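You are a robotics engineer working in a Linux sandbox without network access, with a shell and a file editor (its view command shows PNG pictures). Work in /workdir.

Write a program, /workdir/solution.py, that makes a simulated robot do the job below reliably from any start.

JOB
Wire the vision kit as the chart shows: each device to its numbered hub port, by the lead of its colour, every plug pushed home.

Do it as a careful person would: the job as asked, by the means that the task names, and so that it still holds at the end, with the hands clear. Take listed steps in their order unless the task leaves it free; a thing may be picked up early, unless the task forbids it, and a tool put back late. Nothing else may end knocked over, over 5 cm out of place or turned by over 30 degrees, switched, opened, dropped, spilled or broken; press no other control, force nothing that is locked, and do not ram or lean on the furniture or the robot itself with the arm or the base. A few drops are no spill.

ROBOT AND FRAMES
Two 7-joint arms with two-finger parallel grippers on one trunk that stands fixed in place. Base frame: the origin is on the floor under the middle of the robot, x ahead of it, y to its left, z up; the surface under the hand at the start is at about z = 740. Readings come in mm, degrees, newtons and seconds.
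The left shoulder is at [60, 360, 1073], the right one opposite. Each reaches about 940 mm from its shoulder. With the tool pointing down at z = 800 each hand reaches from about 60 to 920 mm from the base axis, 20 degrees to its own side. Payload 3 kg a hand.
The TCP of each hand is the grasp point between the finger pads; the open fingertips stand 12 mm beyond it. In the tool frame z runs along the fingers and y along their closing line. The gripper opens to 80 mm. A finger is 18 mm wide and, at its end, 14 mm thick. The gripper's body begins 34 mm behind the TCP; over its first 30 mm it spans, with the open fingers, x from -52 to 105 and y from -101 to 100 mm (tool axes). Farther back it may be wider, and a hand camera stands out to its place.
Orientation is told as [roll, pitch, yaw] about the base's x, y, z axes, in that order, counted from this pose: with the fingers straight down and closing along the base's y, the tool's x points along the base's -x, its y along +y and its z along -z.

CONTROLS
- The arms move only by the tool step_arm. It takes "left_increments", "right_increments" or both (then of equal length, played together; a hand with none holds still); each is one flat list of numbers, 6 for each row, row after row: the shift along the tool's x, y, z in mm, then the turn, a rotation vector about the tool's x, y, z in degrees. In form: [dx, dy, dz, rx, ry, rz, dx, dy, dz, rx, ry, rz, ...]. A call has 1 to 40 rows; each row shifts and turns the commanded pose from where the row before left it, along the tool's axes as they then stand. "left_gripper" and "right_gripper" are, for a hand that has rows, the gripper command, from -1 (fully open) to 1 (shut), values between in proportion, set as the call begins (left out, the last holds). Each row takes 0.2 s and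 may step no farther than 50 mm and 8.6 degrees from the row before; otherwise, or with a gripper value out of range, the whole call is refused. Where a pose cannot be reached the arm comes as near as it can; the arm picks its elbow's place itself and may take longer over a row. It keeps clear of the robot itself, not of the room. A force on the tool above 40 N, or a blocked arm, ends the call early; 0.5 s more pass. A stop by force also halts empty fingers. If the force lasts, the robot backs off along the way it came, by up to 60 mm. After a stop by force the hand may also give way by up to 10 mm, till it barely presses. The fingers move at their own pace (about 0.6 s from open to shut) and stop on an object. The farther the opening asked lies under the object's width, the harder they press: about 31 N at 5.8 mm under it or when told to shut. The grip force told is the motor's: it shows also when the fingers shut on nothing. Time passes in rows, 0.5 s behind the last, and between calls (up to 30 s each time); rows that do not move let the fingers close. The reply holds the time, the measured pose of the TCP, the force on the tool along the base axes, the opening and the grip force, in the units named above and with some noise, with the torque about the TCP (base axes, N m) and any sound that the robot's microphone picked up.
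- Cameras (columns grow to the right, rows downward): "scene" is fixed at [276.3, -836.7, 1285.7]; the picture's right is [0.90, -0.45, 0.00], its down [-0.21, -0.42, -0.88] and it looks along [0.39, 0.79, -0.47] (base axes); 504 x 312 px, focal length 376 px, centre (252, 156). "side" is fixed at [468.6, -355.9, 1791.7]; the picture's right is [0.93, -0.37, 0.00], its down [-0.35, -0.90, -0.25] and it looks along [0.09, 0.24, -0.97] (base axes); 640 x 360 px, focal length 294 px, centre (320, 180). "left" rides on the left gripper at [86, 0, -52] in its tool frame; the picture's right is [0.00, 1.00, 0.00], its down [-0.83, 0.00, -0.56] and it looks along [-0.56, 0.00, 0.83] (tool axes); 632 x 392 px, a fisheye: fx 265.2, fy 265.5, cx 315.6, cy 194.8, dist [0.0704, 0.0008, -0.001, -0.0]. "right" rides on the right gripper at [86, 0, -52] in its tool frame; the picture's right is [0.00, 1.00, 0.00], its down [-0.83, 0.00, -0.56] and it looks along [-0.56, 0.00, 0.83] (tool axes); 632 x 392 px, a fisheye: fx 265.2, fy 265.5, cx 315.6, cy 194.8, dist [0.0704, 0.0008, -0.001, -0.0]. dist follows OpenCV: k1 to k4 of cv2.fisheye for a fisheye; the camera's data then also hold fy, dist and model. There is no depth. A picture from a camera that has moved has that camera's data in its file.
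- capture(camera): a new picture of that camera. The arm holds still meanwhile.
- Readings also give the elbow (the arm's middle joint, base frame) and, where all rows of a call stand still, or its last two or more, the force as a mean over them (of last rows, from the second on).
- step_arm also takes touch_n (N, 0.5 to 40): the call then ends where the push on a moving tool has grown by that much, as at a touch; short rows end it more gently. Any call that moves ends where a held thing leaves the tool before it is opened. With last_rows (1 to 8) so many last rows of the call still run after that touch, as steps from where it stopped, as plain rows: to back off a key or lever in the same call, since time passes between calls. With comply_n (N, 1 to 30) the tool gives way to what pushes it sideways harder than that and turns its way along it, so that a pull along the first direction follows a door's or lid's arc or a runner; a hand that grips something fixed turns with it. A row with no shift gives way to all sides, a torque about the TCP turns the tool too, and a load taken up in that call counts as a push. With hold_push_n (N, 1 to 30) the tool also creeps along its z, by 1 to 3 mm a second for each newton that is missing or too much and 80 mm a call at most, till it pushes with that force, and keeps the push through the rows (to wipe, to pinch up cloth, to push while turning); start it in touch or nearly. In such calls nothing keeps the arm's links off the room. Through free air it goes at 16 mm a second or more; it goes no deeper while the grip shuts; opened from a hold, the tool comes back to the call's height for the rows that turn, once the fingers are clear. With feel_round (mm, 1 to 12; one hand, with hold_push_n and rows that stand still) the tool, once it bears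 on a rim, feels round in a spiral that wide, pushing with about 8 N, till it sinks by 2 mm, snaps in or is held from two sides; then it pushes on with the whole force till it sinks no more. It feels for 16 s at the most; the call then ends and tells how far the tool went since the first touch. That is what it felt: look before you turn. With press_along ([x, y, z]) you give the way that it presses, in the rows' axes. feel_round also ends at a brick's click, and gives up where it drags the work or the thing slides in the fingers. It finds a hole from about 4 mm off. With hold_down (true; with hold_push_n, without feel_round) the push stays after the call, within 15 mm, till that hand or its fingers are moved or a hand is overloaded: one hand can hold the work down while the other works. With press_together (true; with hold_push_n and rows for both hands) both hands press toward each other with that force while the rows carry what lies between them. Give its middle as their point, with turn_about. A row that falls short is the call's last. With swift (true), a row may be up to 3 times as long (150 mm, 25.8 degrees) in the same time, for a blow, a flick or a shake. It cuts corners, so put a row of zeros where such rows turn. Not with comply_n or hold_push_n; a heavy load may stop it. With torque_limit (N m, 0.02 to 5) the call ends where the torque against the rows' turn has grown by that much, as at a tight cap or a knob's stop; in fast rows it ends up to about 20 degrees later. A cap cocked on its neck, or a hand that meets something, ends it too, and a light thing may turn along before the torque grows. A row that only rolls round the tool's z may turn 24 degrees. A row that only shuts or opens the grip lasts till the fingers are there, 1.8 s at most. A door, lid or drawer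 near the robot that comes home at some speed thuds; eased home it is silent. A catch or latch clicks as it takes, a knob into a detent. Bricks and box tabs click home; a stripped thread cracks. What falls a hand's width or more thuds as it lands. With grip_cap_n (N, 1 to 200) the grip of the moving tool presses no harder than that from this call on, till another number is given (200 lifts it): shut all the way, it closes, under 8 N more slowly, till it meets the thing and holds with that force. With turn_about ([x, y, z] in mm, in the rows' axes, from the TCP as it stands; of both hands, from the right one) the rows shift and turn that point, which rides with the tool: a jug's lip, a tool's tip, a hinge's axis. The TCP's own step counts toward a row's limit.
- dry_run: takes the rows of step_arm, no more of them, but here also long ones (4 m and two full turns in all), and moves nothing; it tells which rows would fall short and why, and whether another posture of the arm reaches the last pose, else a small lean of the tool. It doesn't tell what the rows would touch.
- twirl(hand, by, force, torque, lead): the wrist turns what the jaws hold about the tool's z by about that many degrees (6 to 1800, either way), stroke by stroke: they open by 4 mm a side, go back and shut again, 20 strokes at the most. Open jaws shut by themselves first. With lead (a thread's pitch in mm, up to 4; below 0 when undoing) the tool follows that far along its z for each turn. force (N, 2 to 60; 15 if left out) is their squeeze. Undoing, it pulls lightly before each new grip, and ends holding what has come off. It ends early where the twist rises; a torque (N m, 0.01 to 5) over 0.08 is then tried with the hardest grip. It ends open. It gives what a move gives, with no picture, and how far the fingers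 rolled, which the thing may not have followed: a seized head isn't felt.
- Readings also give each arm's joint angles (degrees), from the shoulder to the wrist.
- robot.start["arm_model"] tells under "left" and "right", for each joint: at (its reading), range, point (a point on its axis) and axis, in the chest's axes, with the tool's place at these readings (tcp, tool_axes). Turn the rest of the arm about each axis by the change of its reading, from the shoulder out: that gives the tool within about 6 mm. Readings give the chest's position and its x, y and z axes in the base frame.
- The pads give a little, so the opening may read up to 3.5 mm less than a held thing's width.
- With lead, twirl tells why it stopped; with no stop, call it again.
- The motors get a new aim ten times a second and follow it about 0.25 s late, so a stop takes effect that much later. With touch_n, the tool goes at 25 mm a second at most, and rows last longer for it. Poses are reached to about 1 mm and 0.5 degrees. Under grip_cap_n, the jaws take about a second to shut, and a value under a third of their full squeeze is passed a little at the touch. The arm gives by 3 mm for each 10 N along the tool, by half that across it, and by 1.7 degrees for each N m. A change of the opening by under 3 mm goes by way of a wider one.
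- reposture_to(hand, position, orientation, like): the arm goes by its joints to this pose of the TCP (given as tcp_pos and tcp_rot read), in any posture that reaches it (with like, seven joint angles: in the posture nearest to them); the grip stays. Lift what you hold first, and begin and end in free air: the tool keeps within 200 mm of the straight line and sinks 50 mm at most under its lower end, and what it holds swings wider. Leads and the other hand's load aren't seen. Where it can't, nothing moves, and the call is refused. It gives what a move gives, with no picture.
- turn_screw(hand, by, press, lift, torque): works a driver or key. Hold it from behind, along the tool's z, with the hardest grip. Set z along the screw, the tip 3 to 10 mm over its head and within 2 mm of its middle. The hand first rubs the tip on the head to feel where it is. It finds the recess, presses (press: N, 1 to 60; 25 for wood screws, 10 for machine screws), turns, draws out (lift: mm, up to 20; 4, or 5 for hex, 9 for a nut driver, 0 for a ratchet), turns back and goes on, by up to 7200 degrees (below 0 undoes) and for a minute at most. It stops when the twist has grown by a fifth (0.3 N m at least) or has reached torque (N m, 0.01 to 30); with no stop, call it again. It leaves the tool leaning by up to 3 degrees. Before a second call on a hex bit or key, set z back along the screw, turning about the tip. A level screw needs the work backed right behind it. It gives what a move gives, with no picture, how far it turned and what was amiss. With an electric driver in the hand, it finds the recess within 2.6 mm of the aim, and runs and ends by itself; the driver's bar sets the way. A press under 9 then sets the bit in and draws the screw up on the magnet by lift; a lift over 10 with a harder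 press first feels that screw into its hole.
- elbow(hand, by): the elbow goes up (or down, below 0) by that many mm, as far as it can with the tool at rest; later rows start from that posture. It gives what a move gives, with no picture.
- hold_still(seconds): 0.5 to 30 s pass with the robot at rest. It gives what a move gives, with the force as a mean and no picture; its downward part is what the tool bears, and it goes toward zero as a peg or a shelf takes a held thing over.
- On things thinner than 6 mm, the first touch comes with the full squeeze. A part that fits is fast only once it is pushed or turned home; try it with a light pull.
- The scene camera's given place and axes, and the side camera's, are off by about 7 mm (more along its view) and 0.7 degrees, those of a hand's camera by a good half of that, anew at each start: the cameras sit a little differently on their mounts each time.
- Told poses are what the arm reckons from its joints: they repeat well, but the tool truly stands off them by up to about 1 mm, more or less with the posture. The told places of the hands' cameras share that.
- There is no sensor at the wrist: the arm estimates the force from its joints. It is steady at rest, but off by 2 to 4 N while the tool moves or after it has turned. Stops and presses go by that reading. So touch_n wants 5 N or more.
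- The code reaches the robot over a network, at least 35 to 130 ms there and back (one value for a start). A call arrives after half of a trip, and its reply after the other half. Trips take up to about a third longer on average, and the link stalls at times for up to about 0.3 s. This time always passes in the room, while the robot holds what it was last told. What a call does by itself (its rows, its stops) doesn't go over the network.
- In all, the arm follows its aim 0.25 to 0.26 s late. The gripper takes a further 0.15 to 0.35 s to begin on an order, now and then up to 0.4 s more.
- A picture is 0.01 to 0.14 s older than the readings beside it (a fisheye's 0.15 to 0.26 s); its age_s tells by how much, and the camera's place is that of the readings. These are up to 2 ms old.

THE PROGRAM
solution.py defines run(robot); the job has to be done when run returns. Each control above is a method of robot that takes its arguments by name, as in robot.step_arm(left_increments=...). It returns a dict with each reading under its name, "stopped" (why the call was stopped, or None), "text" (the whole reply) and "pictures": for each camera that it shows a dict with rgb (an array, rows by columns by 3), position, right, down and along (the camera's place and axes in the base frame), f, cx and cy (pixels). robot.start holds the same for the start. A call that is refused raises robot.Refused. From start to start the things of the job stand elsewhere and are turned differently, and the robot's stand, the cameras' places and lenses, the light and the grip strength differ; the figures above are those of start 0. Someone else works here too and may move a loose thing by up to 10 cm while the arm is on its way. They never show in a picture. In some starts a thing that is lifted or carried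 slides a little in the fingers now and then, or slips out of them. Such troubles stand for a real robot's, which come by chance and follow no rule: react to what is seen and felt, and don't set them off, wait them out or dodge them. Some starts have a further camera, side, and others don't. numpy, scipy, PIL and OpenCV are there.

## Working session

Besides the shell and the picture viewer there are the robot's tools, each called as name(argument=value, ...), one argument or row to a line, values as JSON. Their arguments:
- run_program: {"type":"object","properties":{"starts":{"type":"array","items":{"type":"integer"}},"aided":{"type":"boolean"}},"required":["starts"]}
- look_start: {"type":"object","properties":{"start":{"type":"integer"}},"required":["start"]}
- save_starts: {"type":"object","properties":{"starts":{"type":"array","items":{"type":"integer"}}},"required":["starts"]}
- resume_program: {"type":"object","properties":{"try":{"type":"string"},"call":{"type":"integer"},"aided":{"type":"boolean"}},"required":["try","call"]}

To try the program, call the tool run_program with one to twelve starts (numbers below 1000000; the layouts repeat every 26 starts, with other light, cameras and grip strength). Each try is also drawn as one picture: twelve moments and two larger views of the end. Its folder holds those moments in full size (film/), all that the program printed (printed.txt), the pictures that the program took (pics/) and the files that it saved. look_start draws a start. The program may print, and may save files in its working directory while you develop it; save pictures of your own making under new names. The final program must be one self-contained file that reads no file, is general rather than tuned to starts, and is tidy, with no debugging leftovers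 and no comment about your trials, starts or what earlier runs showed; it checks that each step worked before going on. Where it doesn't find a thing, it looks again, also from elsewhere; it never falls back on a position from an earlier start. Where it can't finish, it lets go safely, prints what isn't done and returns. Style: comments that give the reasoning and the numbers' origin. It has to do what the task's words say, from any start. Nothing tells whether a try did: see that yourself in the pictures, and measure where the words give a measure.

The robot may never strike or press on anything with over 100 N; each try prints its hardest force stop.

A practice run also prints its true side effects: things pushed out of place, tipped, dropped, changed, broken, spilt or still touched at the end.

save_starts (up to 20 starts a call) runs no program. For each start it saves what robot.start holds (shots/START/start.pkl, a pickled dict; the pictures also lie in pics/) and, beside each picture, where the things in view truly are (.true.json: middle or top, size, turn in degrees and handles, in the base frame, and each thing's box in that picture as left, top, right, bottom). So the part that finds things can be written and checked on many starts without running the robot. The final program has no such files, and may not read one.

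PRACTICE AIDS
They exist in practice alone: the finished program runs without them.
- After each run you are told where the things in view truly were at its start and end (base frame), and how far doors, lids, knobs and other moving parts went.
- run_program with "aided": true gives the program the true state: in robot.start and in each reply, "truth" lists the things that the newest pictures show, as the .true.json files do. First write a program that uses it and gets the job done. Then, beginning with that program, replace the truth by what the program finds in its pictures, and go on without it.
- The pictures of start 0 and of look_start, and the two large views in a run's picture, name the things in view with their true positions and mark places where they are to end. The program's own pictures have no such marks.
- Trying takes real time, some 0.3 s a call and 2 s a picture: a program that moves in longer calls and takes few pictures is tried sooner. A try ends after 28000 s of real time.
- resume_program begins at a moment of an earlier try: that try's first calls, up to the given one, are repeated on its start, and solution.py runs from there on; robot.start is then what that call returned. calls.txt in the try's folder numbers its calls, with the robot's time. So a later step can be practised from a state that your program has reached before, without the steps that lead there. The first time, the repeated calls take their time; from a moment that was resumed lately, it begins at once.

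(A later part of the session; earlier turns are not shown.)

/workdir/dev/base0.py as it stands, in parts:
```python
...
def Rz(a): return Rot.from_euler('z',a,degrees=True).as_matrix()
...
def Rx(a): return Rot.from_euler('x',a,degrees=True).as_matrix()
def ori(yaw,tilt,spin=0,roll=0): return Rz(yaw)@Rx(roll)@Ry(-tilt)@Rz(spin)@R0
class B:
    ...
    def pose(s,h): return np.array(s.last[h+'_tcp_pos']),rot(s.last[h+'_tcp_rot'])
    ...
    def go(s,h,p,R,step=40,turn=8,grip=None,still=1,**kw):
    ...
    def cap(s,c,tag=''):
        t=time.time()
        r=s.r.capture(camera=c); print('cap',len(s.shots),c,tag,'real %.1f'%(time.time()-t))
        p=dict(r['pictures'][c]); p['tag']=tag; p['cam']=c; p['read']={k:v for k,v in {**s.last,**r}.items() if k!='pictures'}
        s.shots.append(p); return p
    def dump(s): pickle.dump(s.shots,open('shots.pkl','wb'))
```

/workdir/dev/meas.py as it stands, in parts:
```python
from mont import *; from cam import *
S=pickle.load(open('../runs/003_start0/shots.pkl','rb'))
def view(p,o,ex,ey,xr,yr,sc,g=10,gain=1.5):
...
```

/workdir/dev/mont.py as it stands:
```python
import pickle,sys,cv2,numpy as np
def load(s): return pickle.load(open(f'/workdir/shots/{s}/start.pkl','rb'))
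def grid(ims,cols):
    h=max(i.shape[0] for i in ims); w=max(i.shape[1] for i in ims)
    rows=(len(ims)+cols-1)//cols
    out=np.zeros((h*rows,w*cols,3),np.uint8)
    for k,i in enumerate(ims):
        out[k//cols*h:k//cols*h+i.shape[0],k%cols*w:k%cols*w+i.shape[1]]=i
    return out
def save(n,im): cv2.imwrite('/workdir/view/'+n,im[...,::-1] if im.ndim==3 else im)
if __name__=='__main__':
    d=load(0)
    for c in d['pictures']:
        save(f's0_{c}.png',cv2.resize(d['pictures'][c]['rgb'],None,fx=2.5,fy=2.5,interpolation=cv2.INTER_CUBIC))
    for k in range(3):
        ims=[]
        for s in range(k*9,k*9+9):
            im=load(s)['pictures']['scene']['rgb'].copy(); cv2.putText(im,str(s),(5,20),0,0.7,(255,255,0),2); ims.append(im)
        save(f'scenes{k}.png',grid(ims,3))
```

View /workdir/view/a.png

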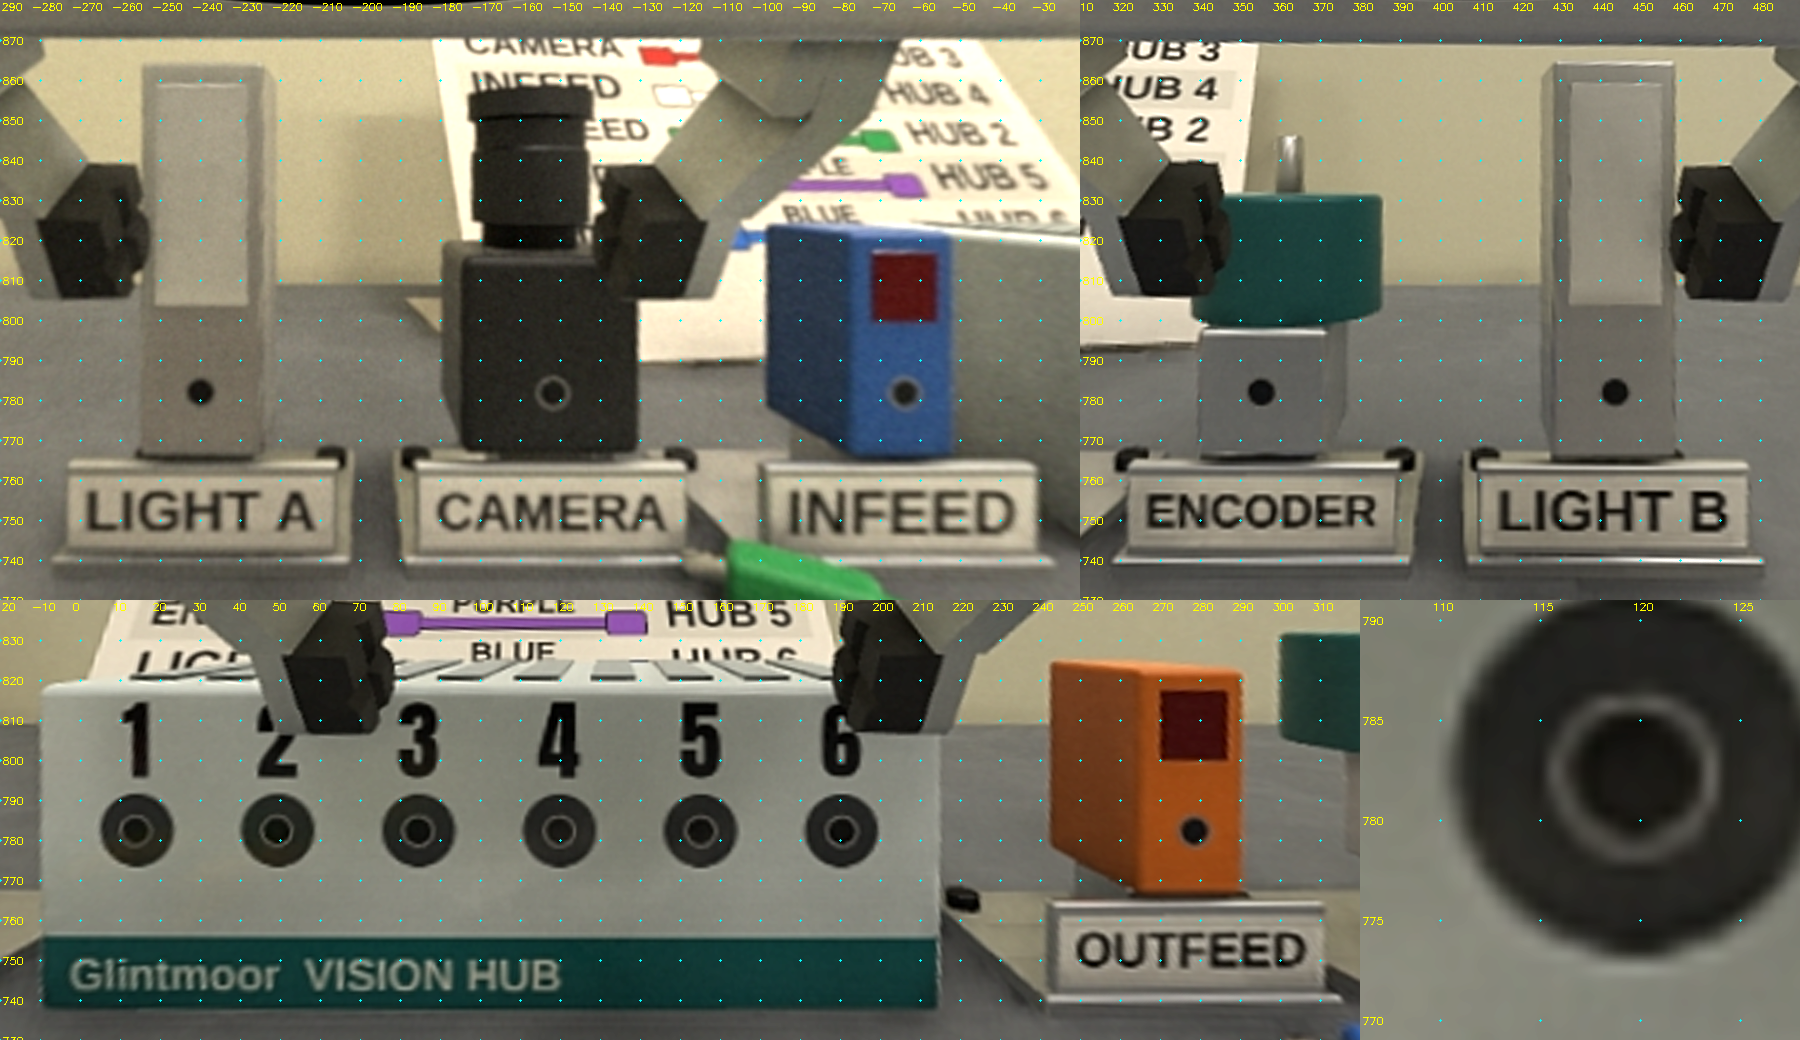

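```bash
cd /workdir; cat > dev/e2.py <<'E'
def tr(p,name):
    T=p['read'].get('truth')
    if isinstance(T,dict): T=T.get('things',T)
    for t in T:
        if t['name'].startswith(name): print('   ',{k:v for k,v in t.items() if k not in('box','size')})
def run(robot):
    b=B(robot)
    def look(tag,n='white'):
        tr(b.cap('right',tag),n+' plug'); tr(b.cap('left',tag),n)
    try:
        b.go('left',[690,90,900],ori(-80,25))
        th=25
        c=np.array([738,-129,746.5]); yaw=33; d=Rz(yaw)[:,0]
        g=c-5*d; g[2]=756
        b.go('right',g+[0,0,60],ori(yaw,th),grip=0.3)
        b.go('right',g,ori(yaw,th),step=15); look('open')
        b.go('right',g,ori(yaw,th),grip=1,still=5); print(b.last['text']); look('shut')
        b.go('right',g+[0,0,40],ori(yaw,th),step=15); look('lift')
        s=np.array([788.8,-120.3,784.8]); off=np.array([-29,0,9.5])
        b.go('right',s+off-[15,0,0],ori(0,th),step=15); look('pre')
        b.go('right',s+off-[2,0,0],ori(0,th),step=5,still=3); look('pre2')
        for i in range(12):
            b.last=robot.step_arm(right_increments=list(ori(0,th).T@[1.5,0,0])+[0]*18)
            L=b.last; print(L['right_tcp_pos'],L['right_tcp_rot'],L['right_force'],L['right_ft_torque'],L['stopped'],[l for l in L['text'].split('\n') if not l.startswith(('left_','right_','chest','time'))])
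            if L['right_force'][0]<-22: break
        print(L['text'])
        look('in')
        p,R=b.pose('right')
        b.go('right',p,R,grip=0.5,still=4); look('released')
        b.go('right',p+[-20,0,50],R); look('up')
        b.go('right',p+[-40,0,150],ori(0,0)); look('up2')
    finally:
        b.dump()
E
cat dev/base0.py dev/e2.py > solution.py; cat > dev/sh.py <<'E'
from mont import *
import glob
d=sorted(glob.glob('/workdir/runs/*'+sys.argv[1]+'*'))[-1]
S=pickle.load(open(d+'/shots.pkl','rb'))
sc=float(sys.argv[2])
def f(i):
    im=S[i]['rgb']
    if S[i].get('model')=='fisheye': im=im[::-1,::-1]
    im=cv2.resize(im,None,fx=sc,fy=sc,interpolation=cv2.INTER_CUBIC);cv2.putText(im,str(i)+' '+S[i]['tag'],(5,20),0,0.6,(255,255,0),2);return im
save('a.png',grid([f(int(i)) for i in sys.argv[3:]],int(1900/632/sc)))
E
```

```text
(no output)
```

run_program(
  starts=[0],
  aided=true,
)

```text
start 0: the program crashed; ended at 17 s after 18 calls; force stops 0; side effects: vision white lead b is still touched; picture: runs/004_start0/film.png
truly, at the start (base frame, mm): yellow lead middle [609.0, -1.0, 743.0]; yellow plug middle [715.0, 50.0, 746.0], turned -76.0 degrees; yellow plug middle [727.0, 3.0, 746.0], turned -76.0 degrees; red lead middle [511.0, 226.0, 740.0]; red plug middle [617.0, 277.0, 746.0], turned -76.0 degrees; red plug middle [629.0, 231.0, 746.0], turned -76.0 degrees; white lead middle [628.0, -172.0, 743.0]; white plug middle [712.0, -89.0, 746.0], turned -57.0 degrees; white plug middle [738.0, -129.0, 746.0], turned -57.0 degrees; green lead middle [689.0, 25.0, 748.0]; green plug middle [734.0, 132.0, 746.0], turned -33.0 degrees; green plug middle [774.0, 106.0, 746.0], turned -33.0 degrees; purple lead middle [629.0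, -439.0, 744.0]; purple plug middle [734.0, -383.0, 747.0], turned -75.0 degrees; purple plug middle [747.0, -430.0, 746.0], turned -72.0 degrees; blue lead middle [674.0, -377.0, 743.0]
truly, at the end (base frame, mm): yellow lead middle [609.0, -1.0, 743.0]; yellow plug middle [715.0, 50.0, 746.0], turned -76.0 degrees; yellow plug middle [727.0, 3.0, 746.0], turned -76.0 degrees; red lead middle [511.0, 226.0, 740.0]; red plug middle [617.0, 277.0, 746.0], turned -76.0 degrees; red plug middle [629.0, 231.0, 746.0], turned -76.0 degrees; white lead middle [638.0, -147.0, 754.0]; white plug middle [715.0, -85.0, 746.0], turned -74.0 degrees; white plug middle [763.0, -120.0, 785.0], turned -90.0 degrees; green lead middle [689.0, 25.0, 748.0]; green plug middle [734.0, 132.0, 746.0], turned -33.0 degrees; green plug middle [774.0, 106.0, 746.0], turned -33.0 degrees; purple lead middle [629.0, -439.0, 744.0]; purple plug middle [734.0, -383.0, 747.0], turned -75.0 degrees; purple plug middle [747.0, -430.0, 746.0], turned -72.0 degrees; blue lead middle [674.0, -377.0, 743.0]
], 'yaw': -57.0, 'tilt': 90, 'foot_top_z': [779.0, 793.0]}
right t 14.0 real 3.6 go [ 744.8 -120.3  794.3] err [-0.4  0.   0. ] [ 0.18 -0.1   0.38] F [-0.6, 0.4, 1.6] w 12.2 31.1 j [37.1, 49.0, -17.6, 100.6, 12.2, 9.3, 16.0] None []
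cap 6 right pre real 1.2
    {'name': 'white plug', 'centre': [713.0, -87.0, 746.0], 'yaw': -66.0, 'tilt': 90, 'foot_top_z': [740.0, 753.0]}
    {'name': 'white plug', 'centre': [749.0, -120.0, 785.0], 'yaw': -89.0, 'tilt': 90, 'foot_top_z': [778.0, 791.0]}
cap 7 left pre real 1.0
    {'name': 'white lead', 'centre': [632.0, -152.0, 754.0], 'corners': [[693.0, -96.0, 747.0], [561.0, -186.0, 742.0], [580.0, -210.0, 745.0], [727.0, -121.0, 785.0]], 'top_z': 785.0}
    {'name': 'white plug', 'centre': [713.0, -87.0, 746.0], 'yaw': -66.0, 'tilt': 90, 'foot_top_z': [740.0, 753.0]}
    {'name': 'white plug', 'centre': [749.0, -120.0, 785.0], 'yaw': -89.0, 'tilt': 90, 'foot_top_z': [778.0, 791.0]}
right t 16.1 real 3.0 go [ 757.8 -120.3  794.3] err [0.2 0.3 0.4] [-0.27  0.2  -0.13] F [-0.8, 1.0, 0.1] w 12.2 30.9 j [36.9, 50.7, -18.2, 96.9, 12.0, 11.8, 16.7] None []
cap 8 right pre2 real 1.2
    {'name': 'white plug', 'centre': [715.0, -85.0, 746.0], 'yaw': -74.0, 'tilt': 90, 'foot_top_z': [740.0, 753.0]}
    {'name': 'white plug', 'centre': [763.0, -120.0, 785.0], 'yaw': -90.0, 'tilt': 90, 'foot_top_z': [778.0, 792.0]}
cap 9 left pre2 real 1.1
    {'name': 'white lead', 'centre': [638.0, -147.0, 754.0], 'corners': [[694.0, -91.0, 747.0], [569.0, -177.0, 742.0], [585.0, -203.0, 744.0], [741.0, -120.0, 785.0]], 'top_z': 785.0}
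    {'name': 'white plug', 'centre': [715.0, -85.0, 746.0], 'yaw': -74.0, 'tilt': 90, 'foot_top_z': [740.0, 753.0]}
    {'name': 'white plug', 'centre': [763.0, -120.0, 785.0], 'yaw': -90.0, 'tilt': 90, 'foot_top_z': [778.0, 792.0]}
Traceback (most recent call last):
  File "solution.py", line 59, in run
    b.last=robot.step_arm(right_increments=list(ori(0,th).T@[1.5,0,0])+[0]*18)
           ~~~~~~~~~~~~~~^^^^^^^^^^^^^^^^^^^^^^^^^^^^^^^^^^^^^^^^^^^^^^^^^^^^^
Refused: increments must hold 6 numbers for each row
```

```bash
cd /workdir; sed -i 's/\[0\]\*18/[0]*21/' dev/e2.py; cat dev/base0.py dev/e2.py > solution.py
```

```text
(no output)
```

run_program(
  starts=[0],
  aided=true,
)

```text
start 0: the program ran to its end; ended at 35 s after 36 calls; force stops 0; side effects: none; picture: runs/005_start0/film.png
truly, at the start (base frame, mm): yellow lead middle [609.0, -1.0, 743.0]; yellow plug middle [715.0, 50.0, 746.0], turned -76.0 degrees; yellow plug middle [727.0, 3.0, 746.0], turned -76.0 degrees; red lead middle [511.0, 226.0, 740.0]; red plug middle [617.0, 277.0, 746.0], turned -76.0 degrees; red plug middle [629.0, 231.0, 746.0], turned -76.0 degrees; white lead middle [628.0, -172.0, 743.0]; white plug middle [712.0, -89.0, 746.0], turned -57.0 degrees; white plug middle [738.0, -129.0, 746.0], turned -57.0 degrees; green lead middle [689.0, 25.0, 748.0]; green plug middle [734.0, 132.0, 746.0], turned -33.0 degrees; green plug middle [774.0, 106.0, 746.0], turned -33.0 degrees; purple lead middle [629.0, -439.0, 744.0]; purple plug middle [734.0, -383.0, 747.0], turned -75.0 degrees; purple plug middle [747.0, -430.0, 746.0], turned -72.0 degrees; blue lead middle [674.0, -377.0, 743.0]
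truly, at the end (base frame, mm): yellow lead middle [609.0, -1.0, 743.0]; yellow plug middle [715.0, 50.0, 746.0], turned -76.0 degrees; yellow plug middle [727.0, 3.0, 746.0], turned -76.0 degrees; red lead middle [511.0, 226.0, 740.0]; red plug middle [617.0, 277.0, 746.0], turned -76.0 degrees; red plug middle [629.0, 231.0, 746.0], turned -76.0 degrees; white lead middle [642.0, -148.0, 743.0]; white plug middle [728.0, -75.0, 746.0], turned -70.0 degrees; white plug middle [763.0, -121.0, 746.0], turned -66.0 degrees; green lead middle [689.0, 25.0, 748.0]; green plug middle [734.0, 132.0, 746.0], turned -33.0 degrees; green plug middle [774.0, 106.0, 746.0], turned -33.0 degrees; purple lead middle [629.0, -439.0, 744.0]; purple plug middle [734.0, -383.0, 747.0], turned -75.0 degrees; purple plug middle [747.0, -430.0, 746.0], turned -72.0 degrees; blue lead middle [674.0, -377.0, 743.0]
, 51.3, -17.1, 95.4, 12.0, 12.3, 15.6] None []
cap 12 right released real 1.3
    {'name': 'white plug', 'centre': [728.0, -75.0, 746.0], 'yaw': -70.0, 'tilt': 90, 'foot_top_z': [740.0, 753.0]}
    {'name': 'white plug', 'centre': [763.0, -121.0, 746.0], 'yaw': -66.0, 'tilt': 90, 'foot_top_z': [740.0, 753.0]}
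cap 13 left released real 1.0
    {'name': 'white lead', 'centre': [642.0, -148.0, 743.0], 'corners': [[708.0, -82.0, 746.0], [566.0, -169.0, 742.0], [584.0, -198.0, 742.0], [743.0, -130.0, 746.0]], 'top_z': 746.0}
    {'name': 'white plug', 'centre': [728.0, -75.0, 746.0], 'yaw': -70.0, 'tilt': 90, 'foot_top_z': [740.0, 753.0]}
    {'name': 'white plug', 'centre': [763.0, -121.0, 746.0], 'yaw': -66.0, 'tilt': 90, 'foot_top_z': [740.0, 753.0]}
right t 32.5 real 1.1 go [ 742.6 -120.   844.4] err [ 6.2 -2.6 -0.7] [-0.27 -0.5  -0.73] F [0.9, 0.4, 0.1] w 20.2 0.0 j [39.5, 43.7, -20.8, 101.8, 10.8, 14.1, 17.5] None []
cap 14 right up real 1.1
    {'name': 'white plug', 'centre': [728.0, -75.0, 746.0], 'yaw': -70.0, 'tilt': 90, 'foot_top_z': [740.0, 753.0]}
    {'name': 'white plug', 'centre': [763.0, -121.0, 746.0], 'yaw': -66.0, 'tilt': 90, 'foot_top_z': [740.0, 753.0]}
cap 15 left up real 1.1
    {'name': 'white lead', 'centre': [642.0, -148.0, 743.0], 'corners': [[708.0, -82.0, 746.0], [566.0, -169.0, 742.0], [584.0, -198.0, 742.0], [743.0, -130.0, 746.0]], 'top_z': 746.0}
    {'name': 'white plug', 'centre': [728.0, -75.0, 746.0], 'yaw': -70.0, 'tilt': 90, 'foot_top_z': [740.0, 753.0]}
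    {'name': 'white plug', 'centre': [763.0, -121.0, 746.0], 'yaw': -66.0, 'tilt': 90, 'foot_top_z': [740.0, 753.0]}
right t 34.5 real 1.4 go [ 722.6 -120.   944.4] err [ 0.1 -0.3  0.3] [0.1 0.  0. ] F [0.3, 0.0, 0.1] w 20.2 0.0 j [33.3, 35.9, -16.9, 87.3, 11.6, 58.6, 13.5] None []
cap 16 right up2 real 1.1
    {'name': 'white plug', 'centre': [728.0, -75.0, 746.0], 'yaw': -70.0, 'tilt': 90, 'foot_top_z': [740.0, 753.0]}
    {'name': 'white plug', 'centre': [763.0, -121.0, 746.0], 'yaw': -66.0, 'tilt': 90, 'foot_top_z': [740.0, 753.0]}
cap 17 left up2 real 1.1
    {'name': 'white lead', 'centre': [642.0, -148.0, 743.0], 'corners': [[708.0, -82.0, 746.0], [566.0, -169.0, 742.0], [584.0, -198.0, 742.0], [743.0, -130.0, 746.0]], 'top_z': 746.0}
    {'name': 'white plug', 'centre': [728.0, -75.0, 746.0], 'yaw': -70.0, 'tilt': 90, 'foot_top_z': [740.0, 753.0]}
    {'name': 'white plug', 'centre': [763.0, -121.0, 746.0], 'yaw': -66.0, 'tilt': 90, 'foot_top_z': [740.0, 753.0]}
```

```bash
cd /workdir; grep -v "lead'" runs/005_start0/printed.txt | sed -n '/cap 9/,/cap 12/p' | cut -c1-200 | grep -v '^left_\|^chest'; cd dev; python3 sh.py 005 1.5 2 8 10 11
```

```text
cap 9 left pre2 real 1.0
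    {'name': 'white plug', 'centre': [715.0, -85.0, 746.0], 'yaw': -74.0, 'tilt': 90, 'foot_top_z': [740.0, 753.0]}
    {'name': 'white plug', 'centre': [762.0, -121.0, 785.0], 'yaw': -91.0, 'tilt': 90, 'foot_top_z': [778.0, 791.0]}
[759.0, -121.3, 794.2] [0.0, -25.0, 0.0] [-0.4, 0.9, 0.4] [-0.16, 0.01, 0.06] None ["right joints allow a turn about the tool's z of: [130.0, -270.0]"]
[760.0, -120.8, 794.1] [0.0, -25.0, 0.0] [0.7, 0.7, 0.4] [-0.15, 0.15, 0.13] None ["right joints allow a turn about the tool's z of: [130.0, -270.0]"]
[761.9, -120.4, 794.5] [0.0, -25.0, 0.1] [-0.1, 1.1, 0.5] [-0.11, 0.22, 0.09] None ["right joints allow a turn about the tool's z of: [130.0, -270.0]"]
[762.2, -120.5, 794.5] [0.0, -25.0, 0.1] [-3.0, 0.8, 0.1] [-0.1, 0.2, 0.13] None ["right joints allow a turn about the tool's z of: [130.0, -270.0]"]
[762.4, -120.4, 794.5] [0.0, -24.8, 0.1] [-10.0, -0.9, 1.5] [-0.06, 0.17, 0.15] None ["right joints allow a turn about the tool's z of: [130.0, -270.0]"]
[762.4, -120.3, 794.4] [0.0, -24.7, 0.1] [-13.3, 0.0, 2.5] [-0.11, 0.15, 0.12] None ["right joints allow a turn about the tool's z of: [130.0, -270.0]"]
[762.5, -120.1, 794.4] [-0.1, -24.6, 0.1] [-17.6, -1.2, 4.0] [-0.18, 0.15, 0.09] None ["right joints allow a turn about the tool's z of: [130.0, -270.0]"]
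[762.6, -120.0, 794.4] [-0.1, -24.5, 0.2] [-22.2, 0.7, 4.9] [-0.27, 0.25, 0.08] None ["right joints allow a turn about the tool's z of: [130.0, -270.0]"]
time_s: 27.8
right_tcp_pos: [762.6, -120.0, 794.4]
right_tcp_rot: [-0.1, -24.5, 0.2]
right_force: [-22.2, 0.7, 4.9]
right_mean force: [-22.08, 0.25, 5.0]
right_ft_torque: [-0.27, 0.25, 0.08]
right_gripper_width: 12.2
right_finger_force: 30.8
right_joint angles: [35.9, 51.3, -17.6, 95.4, 12.1, 12.8, 16.0]
right_elbow: [314.1, -207.1, 1208.9]
right joints allow a turn about the tool's z of: [130.0, -270.0]
cap 10 right in real 1.2
    {'name': 'white plug', 'centre': [725.0, -77.0, 746.0], 'yaw': -73.0, 'tilt': 90, 'foot_top_z': [740.0, 753.0]}
    {'name': 'white plug', 'centre': [767.0, -120.0, 785.0], 'yaw': -90.0, 'tilt': 90, 'foot_top_z': [778.0, 791.0]}
cap 11 left in real 1.2
    {'name': 'white plug', 'centre': [725.0, -77.0, 746.0], 'yaw': -73.0, 'tilt': 90, 'foot_top_z': [740.0, 753.0]}
    {'name': 'white plug', 'centre': [767.0, -120.0, 785.0], 'yaw': -90.0, 'tilt': 90, 'foot_top_z': [778.0, 791.0]}
right t 31.0 real 4.6 go [ 762.6 -120.   794.4] err [0.6 2.6 0.4] [ 0.27 -0.3   0.53] F [-0.1, 1.4, 1.1] w 20.2 0.1 j [35.7, 51.3, -17.1, 95.4, 12.0, 12.3, 15.6] None []
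cap 12 right released real 1.3
```

View /workdir/view/a.png

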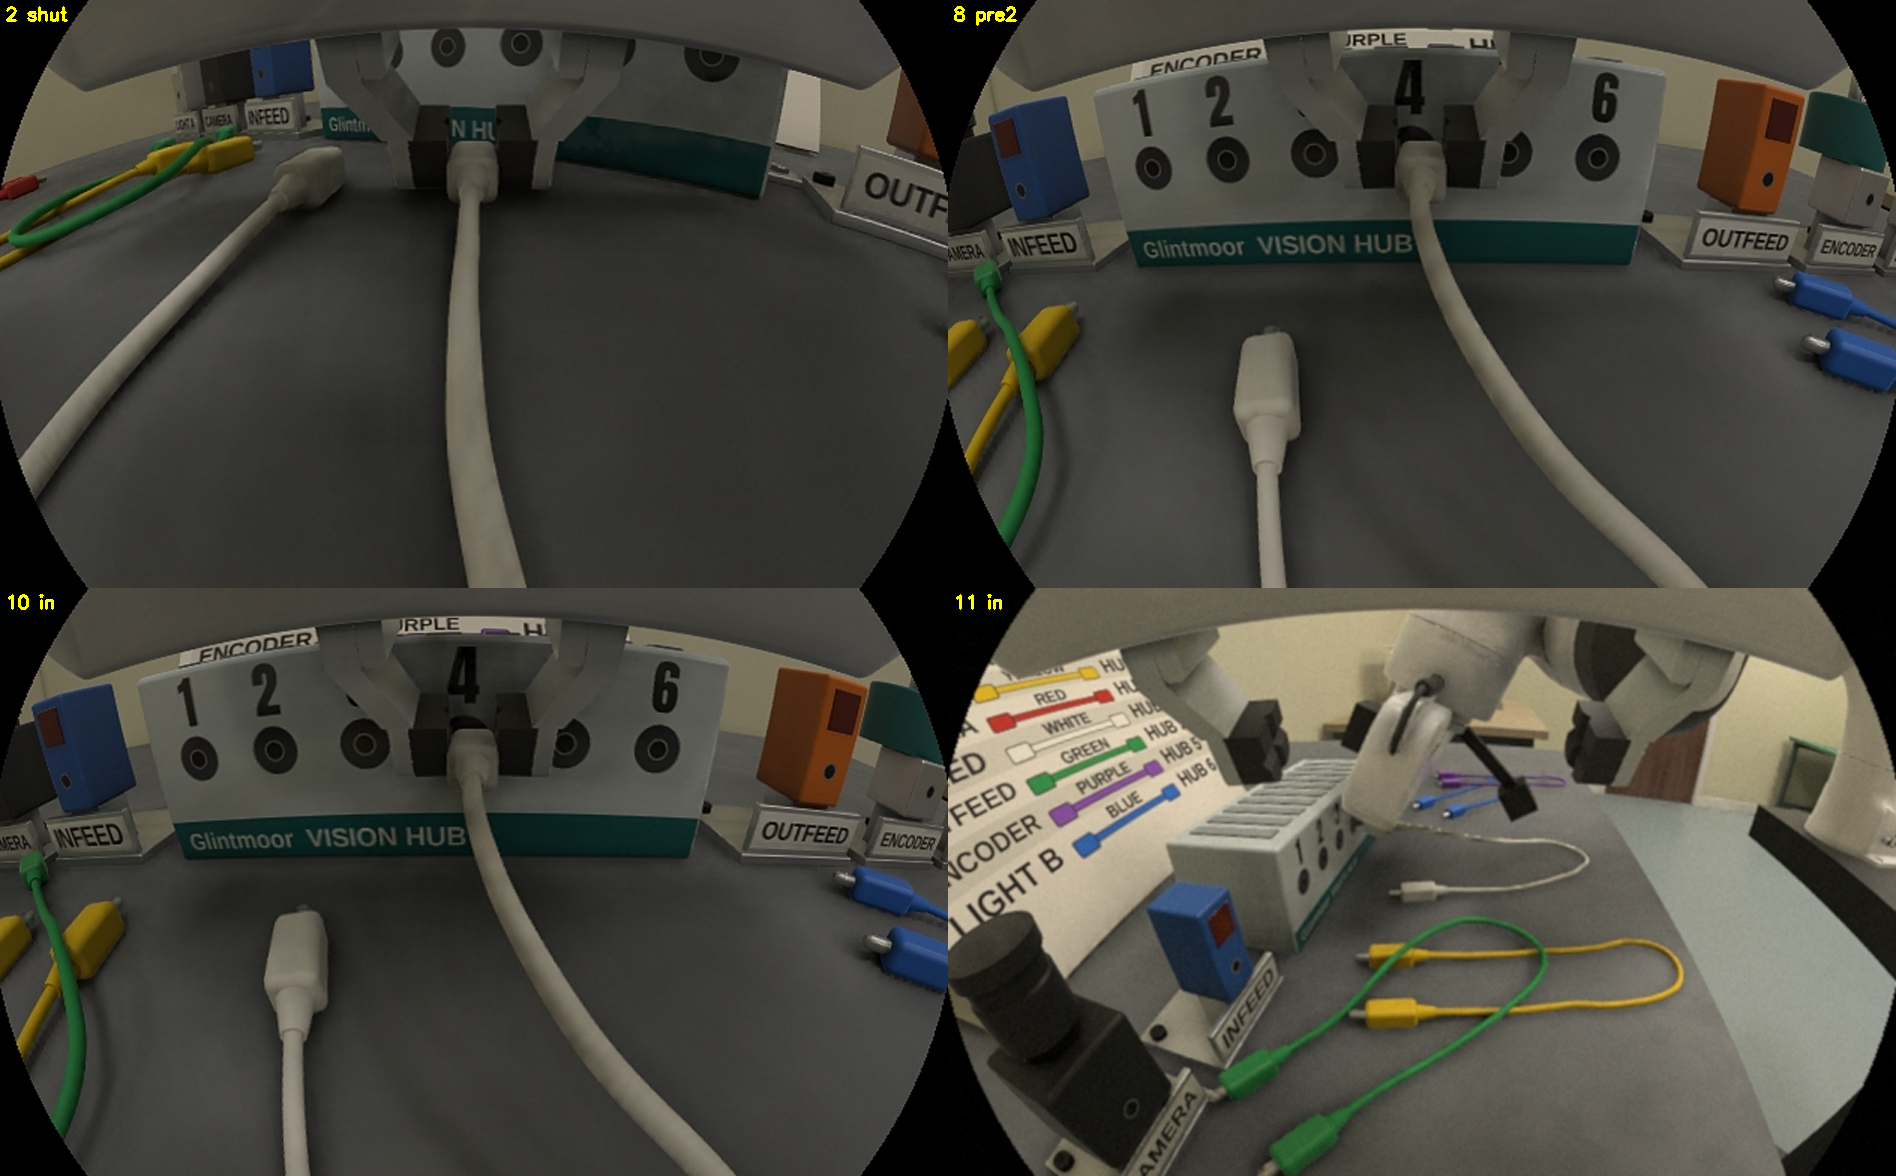

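```bash
cd /workdir; cat > dev/e3.py <<'E'
def tr(p,name):
    T=p['read'].get('truth')
    if isinstance(T,dict): T=T.get('things',T)
    for t in T:
        if t['name'].startswith(name): print('   ',{k:v for k,v in t.items() if k not in('box','size')})
def run(robot):
    b=B(robot); R=ori(0,25)
    def look(tag,n='white'):
        tr(b.cap('right',tag),n+' plug')
    def st(v,n=1,still=3,**kw):
        t=time.time()
        L=b.last=robot.step_arm(right_increments=(list(R.T@v/n)+[0]*3)*n+[0]*6*still,**kw)
        print(v,kw,'\n   ',L['time_s'],'%.1f'%(time.time()-t),L['right_tcp_pos'],L['right_tcp_rot'],L['right_force'],L['right_gripper_width'],L['stopped'],[l for l in L['text'].split('\n') if not l.startswith(('left_','right_','right j','chest','time'))])
    st([0,0,0],hold_push_n=25,feel_round=4,press_along=list(R.T@[1,0,0]))
    print(list(b.last))
    look('felt')
    st([0,0,0])
    for i in range(4): st([1.5,0,0])
    look('more')
    for i in range(14): st([-1.5,0,0])
    look('pull')
    b.dump()
E
cat dev/base0.py dev/e3.py > solution.py
```

```text
(no output)
```

resume_program(
  try="runs/005_start0",
  call=18,
  aided=true,
)

```text
start 0: the program ran to its end; ended at 50 s after 23 calls; force stops 0; side effects: vision white lead b is still touched; picture: runs/006_start0/film.png
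truly, at the start (base frame, mm): yellow lead middle [609.0, -1.0, 743.0]; yellow plug middle [715.0, 50.0, 746.0], turned -76.0 degrees; yellow plug middle [727.0, 3.0, 746.0], turned -76.0 degrees; red lead middle [511.0, 226.0, 740.0]; red plug middle [617.0, 277.0, 746.0], turned -76.0 degrees; red plug middle [629.0, 231.0, 746.0], turned -76.0 degrees; white lead middle [628.0, -172.0, 743.0]; white plug middle [712.0, -89.0, 746.0], turned -57.0 degrees; white plug middle [738.0, -129.0, 746.0], turned -57.0 degrees; green lead middle [689.0, 25.0, 748.0]; green plug middle [734.0, 132.0, 746.0], turned -33.0 degrees; green plug middle [774.0, 106.0, 746.0], turned -33.0 degrees; purple lead middle [629.0, -439.0, 744.0]; purple plug middle [734.0, -383.0, 747.0], turned -75.0 degrees; purple plug middle [747.0, -430.0, 746.0], turned -72.0 degrees; blue lead middle [674.0, -377.0, 743.0]
truly, at the end (base frame, mm): yellow lead middle [609.0, -1.0, 743.0]; yellow plug middle [715.0, 50.0, 746.0], turned -76.0 degrees; yellow plug middle [727.0, 3.0, 746.0], turned -76.0 degrees; red lead middle [511.0, 226.0, 740.0]; red plug middle [617.0, 277.0, 746.0], turned -76.0 degrees; red plug middle [629.0, 231.0, 746.0], turned -76.0 degrees; white lead middle [641.0, -130.0, 753.0]; white plug middle [733.0, -70.0, 746.0], turned -73.0 degrees; white plug middle [761.0, -117.0, 784.0], turned -90.0 degrees; green lead middle [689.0, 25.0, 748.0]; green plug middle [734.0, 132.0, 746.0], turned -33.0 degrees; green plug middle [774.0, 106.0, 746.0], turned -33.0 degrees; purple lead middle [629.0, -439.0, 744.0]; purple plug middle [734.0, -383.0, 747.0], turned -75.0 degrees; purple plug middle [747.0, -430.0, 746.0], turned -72.0 degrees; blue lead middle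 [674.0, -377.0, 743.0]
 -90.0, 'tilt': 89, 'foot_top_z': [778.0, 792.0]}
[0, 0, 0] {} 
    23.6 1.6 [771.7, -117.1, 795.2] [0.1, -24.0, 0.4] [-1.3, 0.6, 1.5] 12.2 None []
[1.5, 0, 0] {} 
    25.1 1.7 [771.7, -117.1, 795.2] [0.1, -23.8, 0.3] [-8.4, -0.2, 3.1] 12.2 None []
[1.5, 0, 0] {} 
    26.5 2.0 [771.7, -117.0, 795.3] [0.0, -23.7, 0.3] [-13.2, -1.4, 3.4] 12.2 None []
[1.5, 0, 0] {} 
    28.1 1.7 [771.7, -117.0, 795.3] [0.0, -23.7, 0.3] [-15.6, -1.1, 3.8] 12.2 None []
[1.5, 0, 0] {} 
    29.5 1.6 [771.7, -117.0, 795.3] [0.0, -23.5, 0.3] [-22.9, -2.1, 5.7] 12.2 None []
cap 1 right more real 1.1
    {'name': 'white plug', 'centre': [733.0, -70.0, 746.0], 'yaw': -73.0, 'tilt': 90, 'foot_top_z': [740.0, 753.0]}
    {'name': 'white plug', 'centre': [776.0, -117.0, 785.0], 'yaw': -90.0, 'tilt': 89, 'foot_top_z': [778.0, 792.0]}
[-1.5, 0, 0] {} 
    31.1 1.7 [771.7, -117.0, 795.3] [0.0, -23.7, 0.4] [-19.0, -0.9, 6.8] 12.2 None []
[-1.5, 0, 0] {} 
    32.5 1.8 [771.7, -117.0, 795.2] [0.0, -23.7, 0.3] [-12.8, -0.9, 4.2] 12.2 None []
[-1.5, 0, 0] {} 
    34.0 1.7 [771.7, -117.0, 795.2] [0.1, -23.8, 0.4] [-7.9, 0.2, 3.6] 12.2 None []
[-1.5, 0, 0] {} 
    35.4 1.6 [771.7, -117.1, 795.2] [0.1, -23.9, 0.4] [-3.7, 0.8, 2.1] 12.2 None []
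[-1.5, 0, 0] {} 
    36.9 2.1 [771.7, -117.1, 795.1] [0.1, -24.0, 0.4] [1.3, 0.1, 0.8] 12.2 None []
[-1.5, 0, 0] {} 
    38.3 1.5 [771.6, -117.1, 795.1] [0.2, -24.1, 0.4] [6.3, 1.6, -0.6] 12.2 None []
[-1.5, 0, 0] {} 
    39.8 2.3 [769.7, -117.1, 794.8] [0.2, -24.2, 0.4] [8.4, 2.2, -1.7] 12.2 None []
[-1.5, 0, 0] {} 
    41.2 2.0 [769.1, -117.0, 795.1] [0.2, -24.2, 0.5] [9.2, 3.7, -1.7] 12.2 None []
[-1.5, 0, 0] {} 
    42.7 2.3 [766.0, -117.3, 795.2] [0.2, -24.0, 0.4] [3.6, 3.2, -1.4] 12.2 None []
[-1.5, 0, 0] {} 
    44.1 2.4 [762.9, -117.1, 795.0] [0.1, -24.1, 0.3] [0.6, 0.1, 2.5] 12.2 None ['heard: pop']
[-1.5, 0, 0] {} 
    45.5 2.3 [761.6, -116.9, 794.4] [0.1, -23.9, 0.4] [-1.5, 0.5, 0.0] 12.2 None []
[-1.5, 0, 0] {} 
    47.0 2.1 [760.0, -116.9, 794.4] [0.1, -23.9, 0.4] [-0.5, 1.0, 1.1] 12.2 None []
[-1.5, 0, 0] {} 
    48.4 2.4 [758.7, -117.6, 794.1] [0.1, -23.9, 0.4] [0.3, 1.2, 0.6] 12.2 None []
[-1.5, 0, 0] {} 
    49.9 2.3 [756.5, -117.4, 794.0] [0.1, -23.9, 0.4] [-0.4, 0.4, 0.6] 12.2 None []
cap 2 right pull real 1.2
    {'name': 'white plug', 'centre': [733.0, -70.0, 746.0], 'yaw': -73.0, 'tilt': 90, 'foot_top_z': [740.0, 753.0]}
    {'name': 'white plug', 'centre': [761.0, -117.0, 784.0], 'yaw': -90.0, 'tilt': 89, 'foot_top_z': [777.0, 791.0]}
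```

```bash
cd /workdir; head -8 runs/006_start0/printed.txt | cut -c1-900; grep -v "lead'" runs/005_start0/printed.txt | sed -n '/cap 1 /,/cap 5/p' | cut -c1-200 | grep -v '^left_\|^chest'
```

```text
[0, 0, 0] {'hold_push_n': 25, 'feel_round': 4, 'press_along': [np.float64(-0.90630778703665), np.float64(0.0), np.float64(0.42261826174069944)]} 
    22.1 8.8 [771.7, -117.1, 795.2] [0.2, -24.0, 0.4] [-0.8, 0.9, 1.0] 12.2 stopped in row 4 (right hand): it sank and bears again, or is held from two sides; the commanded pose is now the measured one ['the right tool went since the first touch: [9.0, 3.2, 0.5]', 'heard: snap', 'stopped in row 4 (right hand): it sank and bears again, or is held from two sides; the commanded pose is now the measured one']
['stopped', 'text', 'time_s', 'left_tcp_pos', 'left_tcp_rot', 'left_force', 'left_mean force', 'left_ft_torque', 'left_gripper_width', 'left_finger_force', 'left_joint angles', 'left_elbow', 'right_tcp_pos', 'right_tcp_rot', 'right_force', 'right_mean force', 'right_ft_torque', 'right_gripper_width', 'right_finger_force', 'right_joint angles', 'right_elbow', "right joints allow a turn about the tool's z of", 'the right tool went since the first touch', 'chest position', 'chest axes', 'heard', 'stopped in row 4 (right hand)', 'truth', 'pictures']
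cap 0 right felt real 1.2
    {'name': 'white plug', 'centre': [733.0, -70.0, 746.0], 'yaw': -73.0, 'tilt': 90, 'foot_top_z': [740.0, 753.0]}
    {'name': 'white plug', 'centre': [776.0, -117.0, 785.0], 'yaw': -90.0, 'tilt': 89, 'foot_top_z': [778.0, 792.0]}
[0, 0, 0] {} 
    23.6 1.6 [771.7, -117.1, 795.2] [0.1, -24.0, 0.4] [-1.3, 0.6, 1.5] 12.2 None []
cap 1 left open real 2.0
    {'name': 'white plug', 'centre': [712.0, -89.0, 746.0], 'yaw': -57.0, 'tilt': 90, 'foot_top_z': [740.0, 753.0]}
    {'name': 'white plug', 'centre': [738.0, -129.0, 746.0], 'yaw': -57.0, 'tilt': 90, 'foot_top_z': [740.0, 753.0]}
right t 9.9 real 2.5 go [ 733.8 -131.7  756. ] err [0.5 0.2 0. ] [ 0.12  0.32 -0.37] F [0.3, 1.2, 0.2] w 12.4 31.3 j [9.2, 50.9, 10.0, 101.9, 2.7, 4.1, -21.2] None []
time_s: 9.9
right_tcp_pos: [734.3, -131.5, 756.0]
right_tcp_rot: [0.3, -24.8, 32.5]
right_force: [0.3, 1.2, 0.2]
right_mean force: [0.33, 1.08, 0.12]
right_ft_torque: [-0.25, 0.01, 0.05]
right_gripper_width: 12.4
right_finger_force: 31.3
right_joint angles: [9.2, 50.9, 10.0, 101.9, 2.7, 4.1, -21.2]
right_elbow: [350.0, -298.0, 1209.1]
right joints allow a turn about the tool's z of: [180.0, -240.0]
cap 2 right shut real 1.1
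    {'name': 'white plug', 'centre': [712.0, -89.0, 746.0], 'yaw': -57.0, 'tilt': 90, 'foot_top_z': [740.0, 753.0]}
    {'name': 'white plug', 'centre': [738.0, -129.0, 747.0], 'yaw': -58.0, 'tilt': 90, 'foot_top_z': [740.0, 753.0]}
cap 3 left shut real 1.1
    {'name': 'white plug', 'centre': [712.0, -89.0, 746.0], 'yaw': -57.0, 'tilt': 90, 'foot_top_z': [740.0, 753.0]}
    {'name': 'white plug', 'centre': [738.0, -129.0, 747.0], 'yaw': -58.0, 'tilt': 90, 'foot_top_z': [740.0, 753.0]}
right t 11.6 real 3.0 go [ 733.8 -131.7  796. ] err [-0.7  0.4  0.2] [ 0.21  0.01 -0.02] F [1.7, 0.6, 0.4] w 12.4 30.4 j [8.5, 45.4, 10.7, 104.9, 2.7, 6.3, -21.2] None []
cap 4 right lift real 1.3
    {'name': 'white plug', 'centre': [712.0, -89.0, 746.0], 'yaw': -57.0, 'tilt': 90, 'foot_top_z': [740.0, 753.0]}
    {'name': 'white plug', 'centre': [737.0, -129.0, 787.0], 'yaw': -58.0, 'tilt': 90, 'foot_top_z': [780.0, 793.0]}
cap 5 left lift real 1.0
```

```bash
cd /workdir; cat > dev/e4.py <<'E'
def tr(p,name):
    T=p['read'].get('truth')
    if isinstance(T,dict): T=T.get('things',T)
    o=[t for t in T if t['name'].startswith(name)]
    for t in o: print('   ',{k:v for k,v in t.items() if k not in('box','size')})
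    return o
def run(robot):
    b=B(robot); th=25
    def over(h,col,x,y):
        b.go(h,[x,y,930],ori(0,-10)); b.cap('scene'); return tr(b.cap(h,'over'),col+' plug')
    def pick(h,t):
        c=np.array(t['centre']); yaw=t['yaw']+90; d=Rz(yaw)[:,0]
        g=c-8*d; g[2]=756
        b.go(h,g+[0,0,70],ori(yaw,th),grip=0.35)
        b.go(h,g,ori(yaw,th),step=15); b.cap(h,'down')
        b.go(h,g,ori(yaw,th),grip=1,still=4)
        b.go(h,g+[0,0,70],ori(yaw,th),step=25)
    def ins(h,y,col,roll=0):
        s=np.array([790,y,785.]); R=ori(0,th,roll=roll); off=Rx(roll)@np.array([-32,0,9.5])
        b.go(h,s+off+[-25,0,30],R,step=25); tr(b.cap(h,'pre'),col+' plug')
        b.go(h,s+off-[10,0,0],R,step=15)
        b.go(h,s+off-[2,0,0],R,step=5)
        L=b.last=robot.step_arm(**{h+'_increments':[0]*12},hold_push_n=20,feel_round=4,press_along=list(R.T@[1,0,0]))
        print(L['time_s'],L[h+'_tcp_pos'],L[f'the {h} tool went since the first touch'],L.get('heard'),L['stopped'])
        p,R2=b.pose(h); tr(b.cap(h,'in'),col+' plug')
        b.go(h,p,R2,grip=0.5,still=4)
        b.go(h,p+[-20,0,60],R)
    try:
        T=over('left','red',660,250); pick('left',max(T,key=lambda t:t['centre'][1])); ins('left',155,'red')
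        T=over('left','red',700,200); robot.hold_still(seconds=8); T=over('left','red',700,200)
        pick('left',min(T,key=lambda t:t['centre'][2])); ins('left',-83,'red')
        over('left','red',700,50)
        T=over('left','yellow',700,50); pick('left',max(T,key=lambda t:t['centre'][1])); ins('left',240,'yellow',-32)
        T=over('left','yellow',700,120); robot.hold_still(seconds=8); T=over('left','yellow',700,120)
        b.go('left',[600,300,950],ori(0,0))
        T=over('right','white',700,-120); pick('right',min(T,key=lambda t:t['centre'][1])); ins('right',-355,'white')
        T=over('right','white',700,-240); robot.hold_still(seconds=8); T=over('right','white',700,-240)
        b.go('left',[700,420,820],ori(0,45))
        b.go('left',[700,420,765],ori(0,45),step=5,touch_n=6)
        b.go('left',[700,420,820],ori(0,45))
        b.go('left',[700,420,775],ori(0,25),grip=0.6)
        b.go('left',[700,420,745],ori(0,25),step=2,touch_n=6)
        b.go('left',[700,420,770],ori(0,25))
        b.go('left',[700,420,770],ori(0,0))
        b.go('left',[700,420,745],ori(0,0),step=2,touch_n=6)
        b.go('left',[700,420,800],ori(0,0))
    finally:
        b.dump()
E
cat dev/base0.py dev/e4.py > solution.py
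```

```text
(no output)
```

run_program(
  starts=[0],
  aided=true,
)

```text
start 0: the program ran to its end; ended at 147 s after 95 calls; force stops 0; side effects: none; picture: runs/007_start0/film.png
truly, at the start (base frame, mm): yellow lead middle [609.0, -1.0, 743.0]; yellow plug middle [715.0, 50.0, 746.0], turned -76.0 degrees; yellow plug middle [727.0, 3.0, 746.0], turned -76.0 degrees; red lead middle [511.0, 226.0, 740.0]; red plug middle [617.0, 277.0, 746.0], turned -76.0 degrees; red plug middle [629.0, 231.0, 746.0], turned -76.0 degrees; white lead middle [628.0, -172.0, 743.0]; white plug middle [712.0, -89.0, 746.0], turned -57.0 degrees; white plug middle [738.0, -129.0, 746.0], turned -57.0 degrees; green lead middle [689.0, 25.0, 748.0]; green plug middle [734.0, 132.0, 746.0], turned -33.0 degrees; green plug middle [774.0, 106.0, 746.0], turned -33.0 degrees; purple lead middle [629.0, -439.0, 744.0]; purple plug middle [734.0, -383.0, 747.0], turned -75.0 degrees; purple plug middle [747.0, -430.0, 746.0], turned -72.0 degrees; blue lead middle [674.0, -377.0, 743.0]
truly, at the end (base frame, mm): yellow lead middle [660.0, 154.0, 755.0]; yellow plug middle [775.0, 239.0, 786.0], turned -87.0 degrees; yellow plug middle [730.0, 11.0, 746.0], turned -142.0 degrees; red lead middle [721.0, 175.0, 764.0]; red plug middle [775.0, 156.0, 785.0], turned -94.0 degrees; red plug middle [759.0, 46.0, 750.0], turned -6.0 degrees; white lead middle [660.0, -256.0, 752.0]; white plug middle [714.0, -93.0, 746.0], turned -32.0 degrees; white plug middle [776.0, -355.0, 784.0], turned -90.0 degrees; green lead middle [645.0, 131.0, 744.0]; green plug middle [750.0, 149.0, 746.0], turned -93.0 degrees; green plug middle [766.0, 106.0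, 746.0], turned -88.0 degrees; purple lead middle [629.0, -439.0, 744.0]; purple plug middle [734.0, -383.0, 747.0], turned -75.0 degrees; purple plug middle [747.0, -430.0, 746.0], turned -72.0 degrees; blue lead middle [674.0, -377.0, 743.0]
 0.9, 65.0, 9.6] None []
cap 28 scene  real 0.5
cap 29 right over real 1.0
    {'name': 'white plug', 'centre': [714.0, -93.0, 746.0], 'yaw': -32.0, 'tilt': 90, 'foot_top_z': [740.0, 753.0]}
    {'name': 'white plug', 'centre': [776.0, -355.0, 784.0], 'yaw': -90.0, 'tilt': 92, 'foot_top_z': [777.0, 792.0]}
right t 130.4 real 0.9 go [ 700 -240  930] err [ 0.   0.  -0.4] [-0.1  -0.    0.02] F [0.9, 0.2, 0.3] w 20.2 0.1 j [8.5, 31.9, 2.1, 92.6, 0.6, 65.4, 10.0] None []
cap 30 scene  real 0.5
cap 31 right over real 0.9
    {'name': 'white plug', 'centre': [714.0, -93.0, 746.0], 'yaw': -32.0, 'tilt': 90, 'foot_top_z': [740.0, 753.0]}
    {'name': 'white plug', 'centre': [776.0, -355.0, 784.0], 'yaw': -90.0, 'tilt': 92, 'foot_top_z': [777.0, 792.0]}
left t 133.0 real 1.7 go [700 420 820] err [ 0.1 -0.3  0.6] [ 0.   0.1 -0.1] F [-1.0, -0.8, 1.0] w 19.6 0.2 j [-2.9, 40.9, -7.3, 125.6, -17.7, -32.6, 12.4] None []
left t 134.6 real 1.2 go [700 420 765] err [ 0.8  0.5 35.1] [0. 0. 0.] F [0.6, -1.1, 2.3] w 19.6 0.1 j [-19.5, 44.7, 14.2, 124.9, 0.9, -32.9, -14.4] None []
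left t 135.7 real 0.6 go [700 420 820] err [ 0.  -0.8  0.3] [0.  0.1 0. ] F [3.0, -0.4, -1.2] w 19.6 0.2 j [-19.6, 41.3, 14.4, 126.7, 1.3, -31.4, -13.9] None []
left t 137.1 real 1.0 go [700 420 775] err [0.  0.2 0.4] [ 0.09 -0.2  -0.26] F [1.8, 0.3, -0.9] w 15.5 0.2 j [-9.8, 40.7, 5.3, 119.6, 7.6, -5.2, -14.5] None []
left t 140.3 real 2.1 go [700 420 745] err [-0.6  0.6 10.3] [-0.18 -0.    0.12] F [0.1, -1.2, 2.5] w 15.5 0.2 j [-10.1, 43.7, 5.6, 118.2, 7.5, -6.6, -14.4] stopped in row 13 (left hand): the force on the tool changed by as much as was asked; the commanded pose now lies on the row's line, as far along as the tool got []
left t 141.4 real 0.9 go [700 420 770] err [-0.2  0.1  0.1] [-0.   0.2  0.2] F [-1.7, -0.5, 1.3] w 15.5 0.1 j [-9.2, 41.4, 4.8, 119.1, 7.8, -5.1, -14.0] None []
left t 143.0 real 1.1 go [700 420 770] err [0.2 0.1 0. ] [0. 0. 0.] F [-0.4, -0.3, -0.4] w 15.5 0.0 j [-1.4, 42.4, -4.0, 104.0, 4.8, 33.8, -8.3] None []
left t 145.9 real 1.6 go [700 420 745] err [ 1.1 -0.2  7.7] [0. 0. 0.] F [-1.0, 0.7, 2.0] w 15.5 0.0 j [-1.6, 44.7, -3.8, 103.1, 4.9, 32.4, -8.4] stopped in row 11 (left hand): the force on the tool changed by as much as was asked; the commanded pose now lies on the row's line, as far along as the tool got []
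left t 147.1 real 0.9 go [700 420 800] err [-1.6  0.2 -0.4] [0.1 0.  0.1] F [-0.6, 0.2, -0.2] w 15.5 0.0 j [-1.3, 38.5, -4.3, 105.6, 4.4, 36.0, -8.1] None []
```

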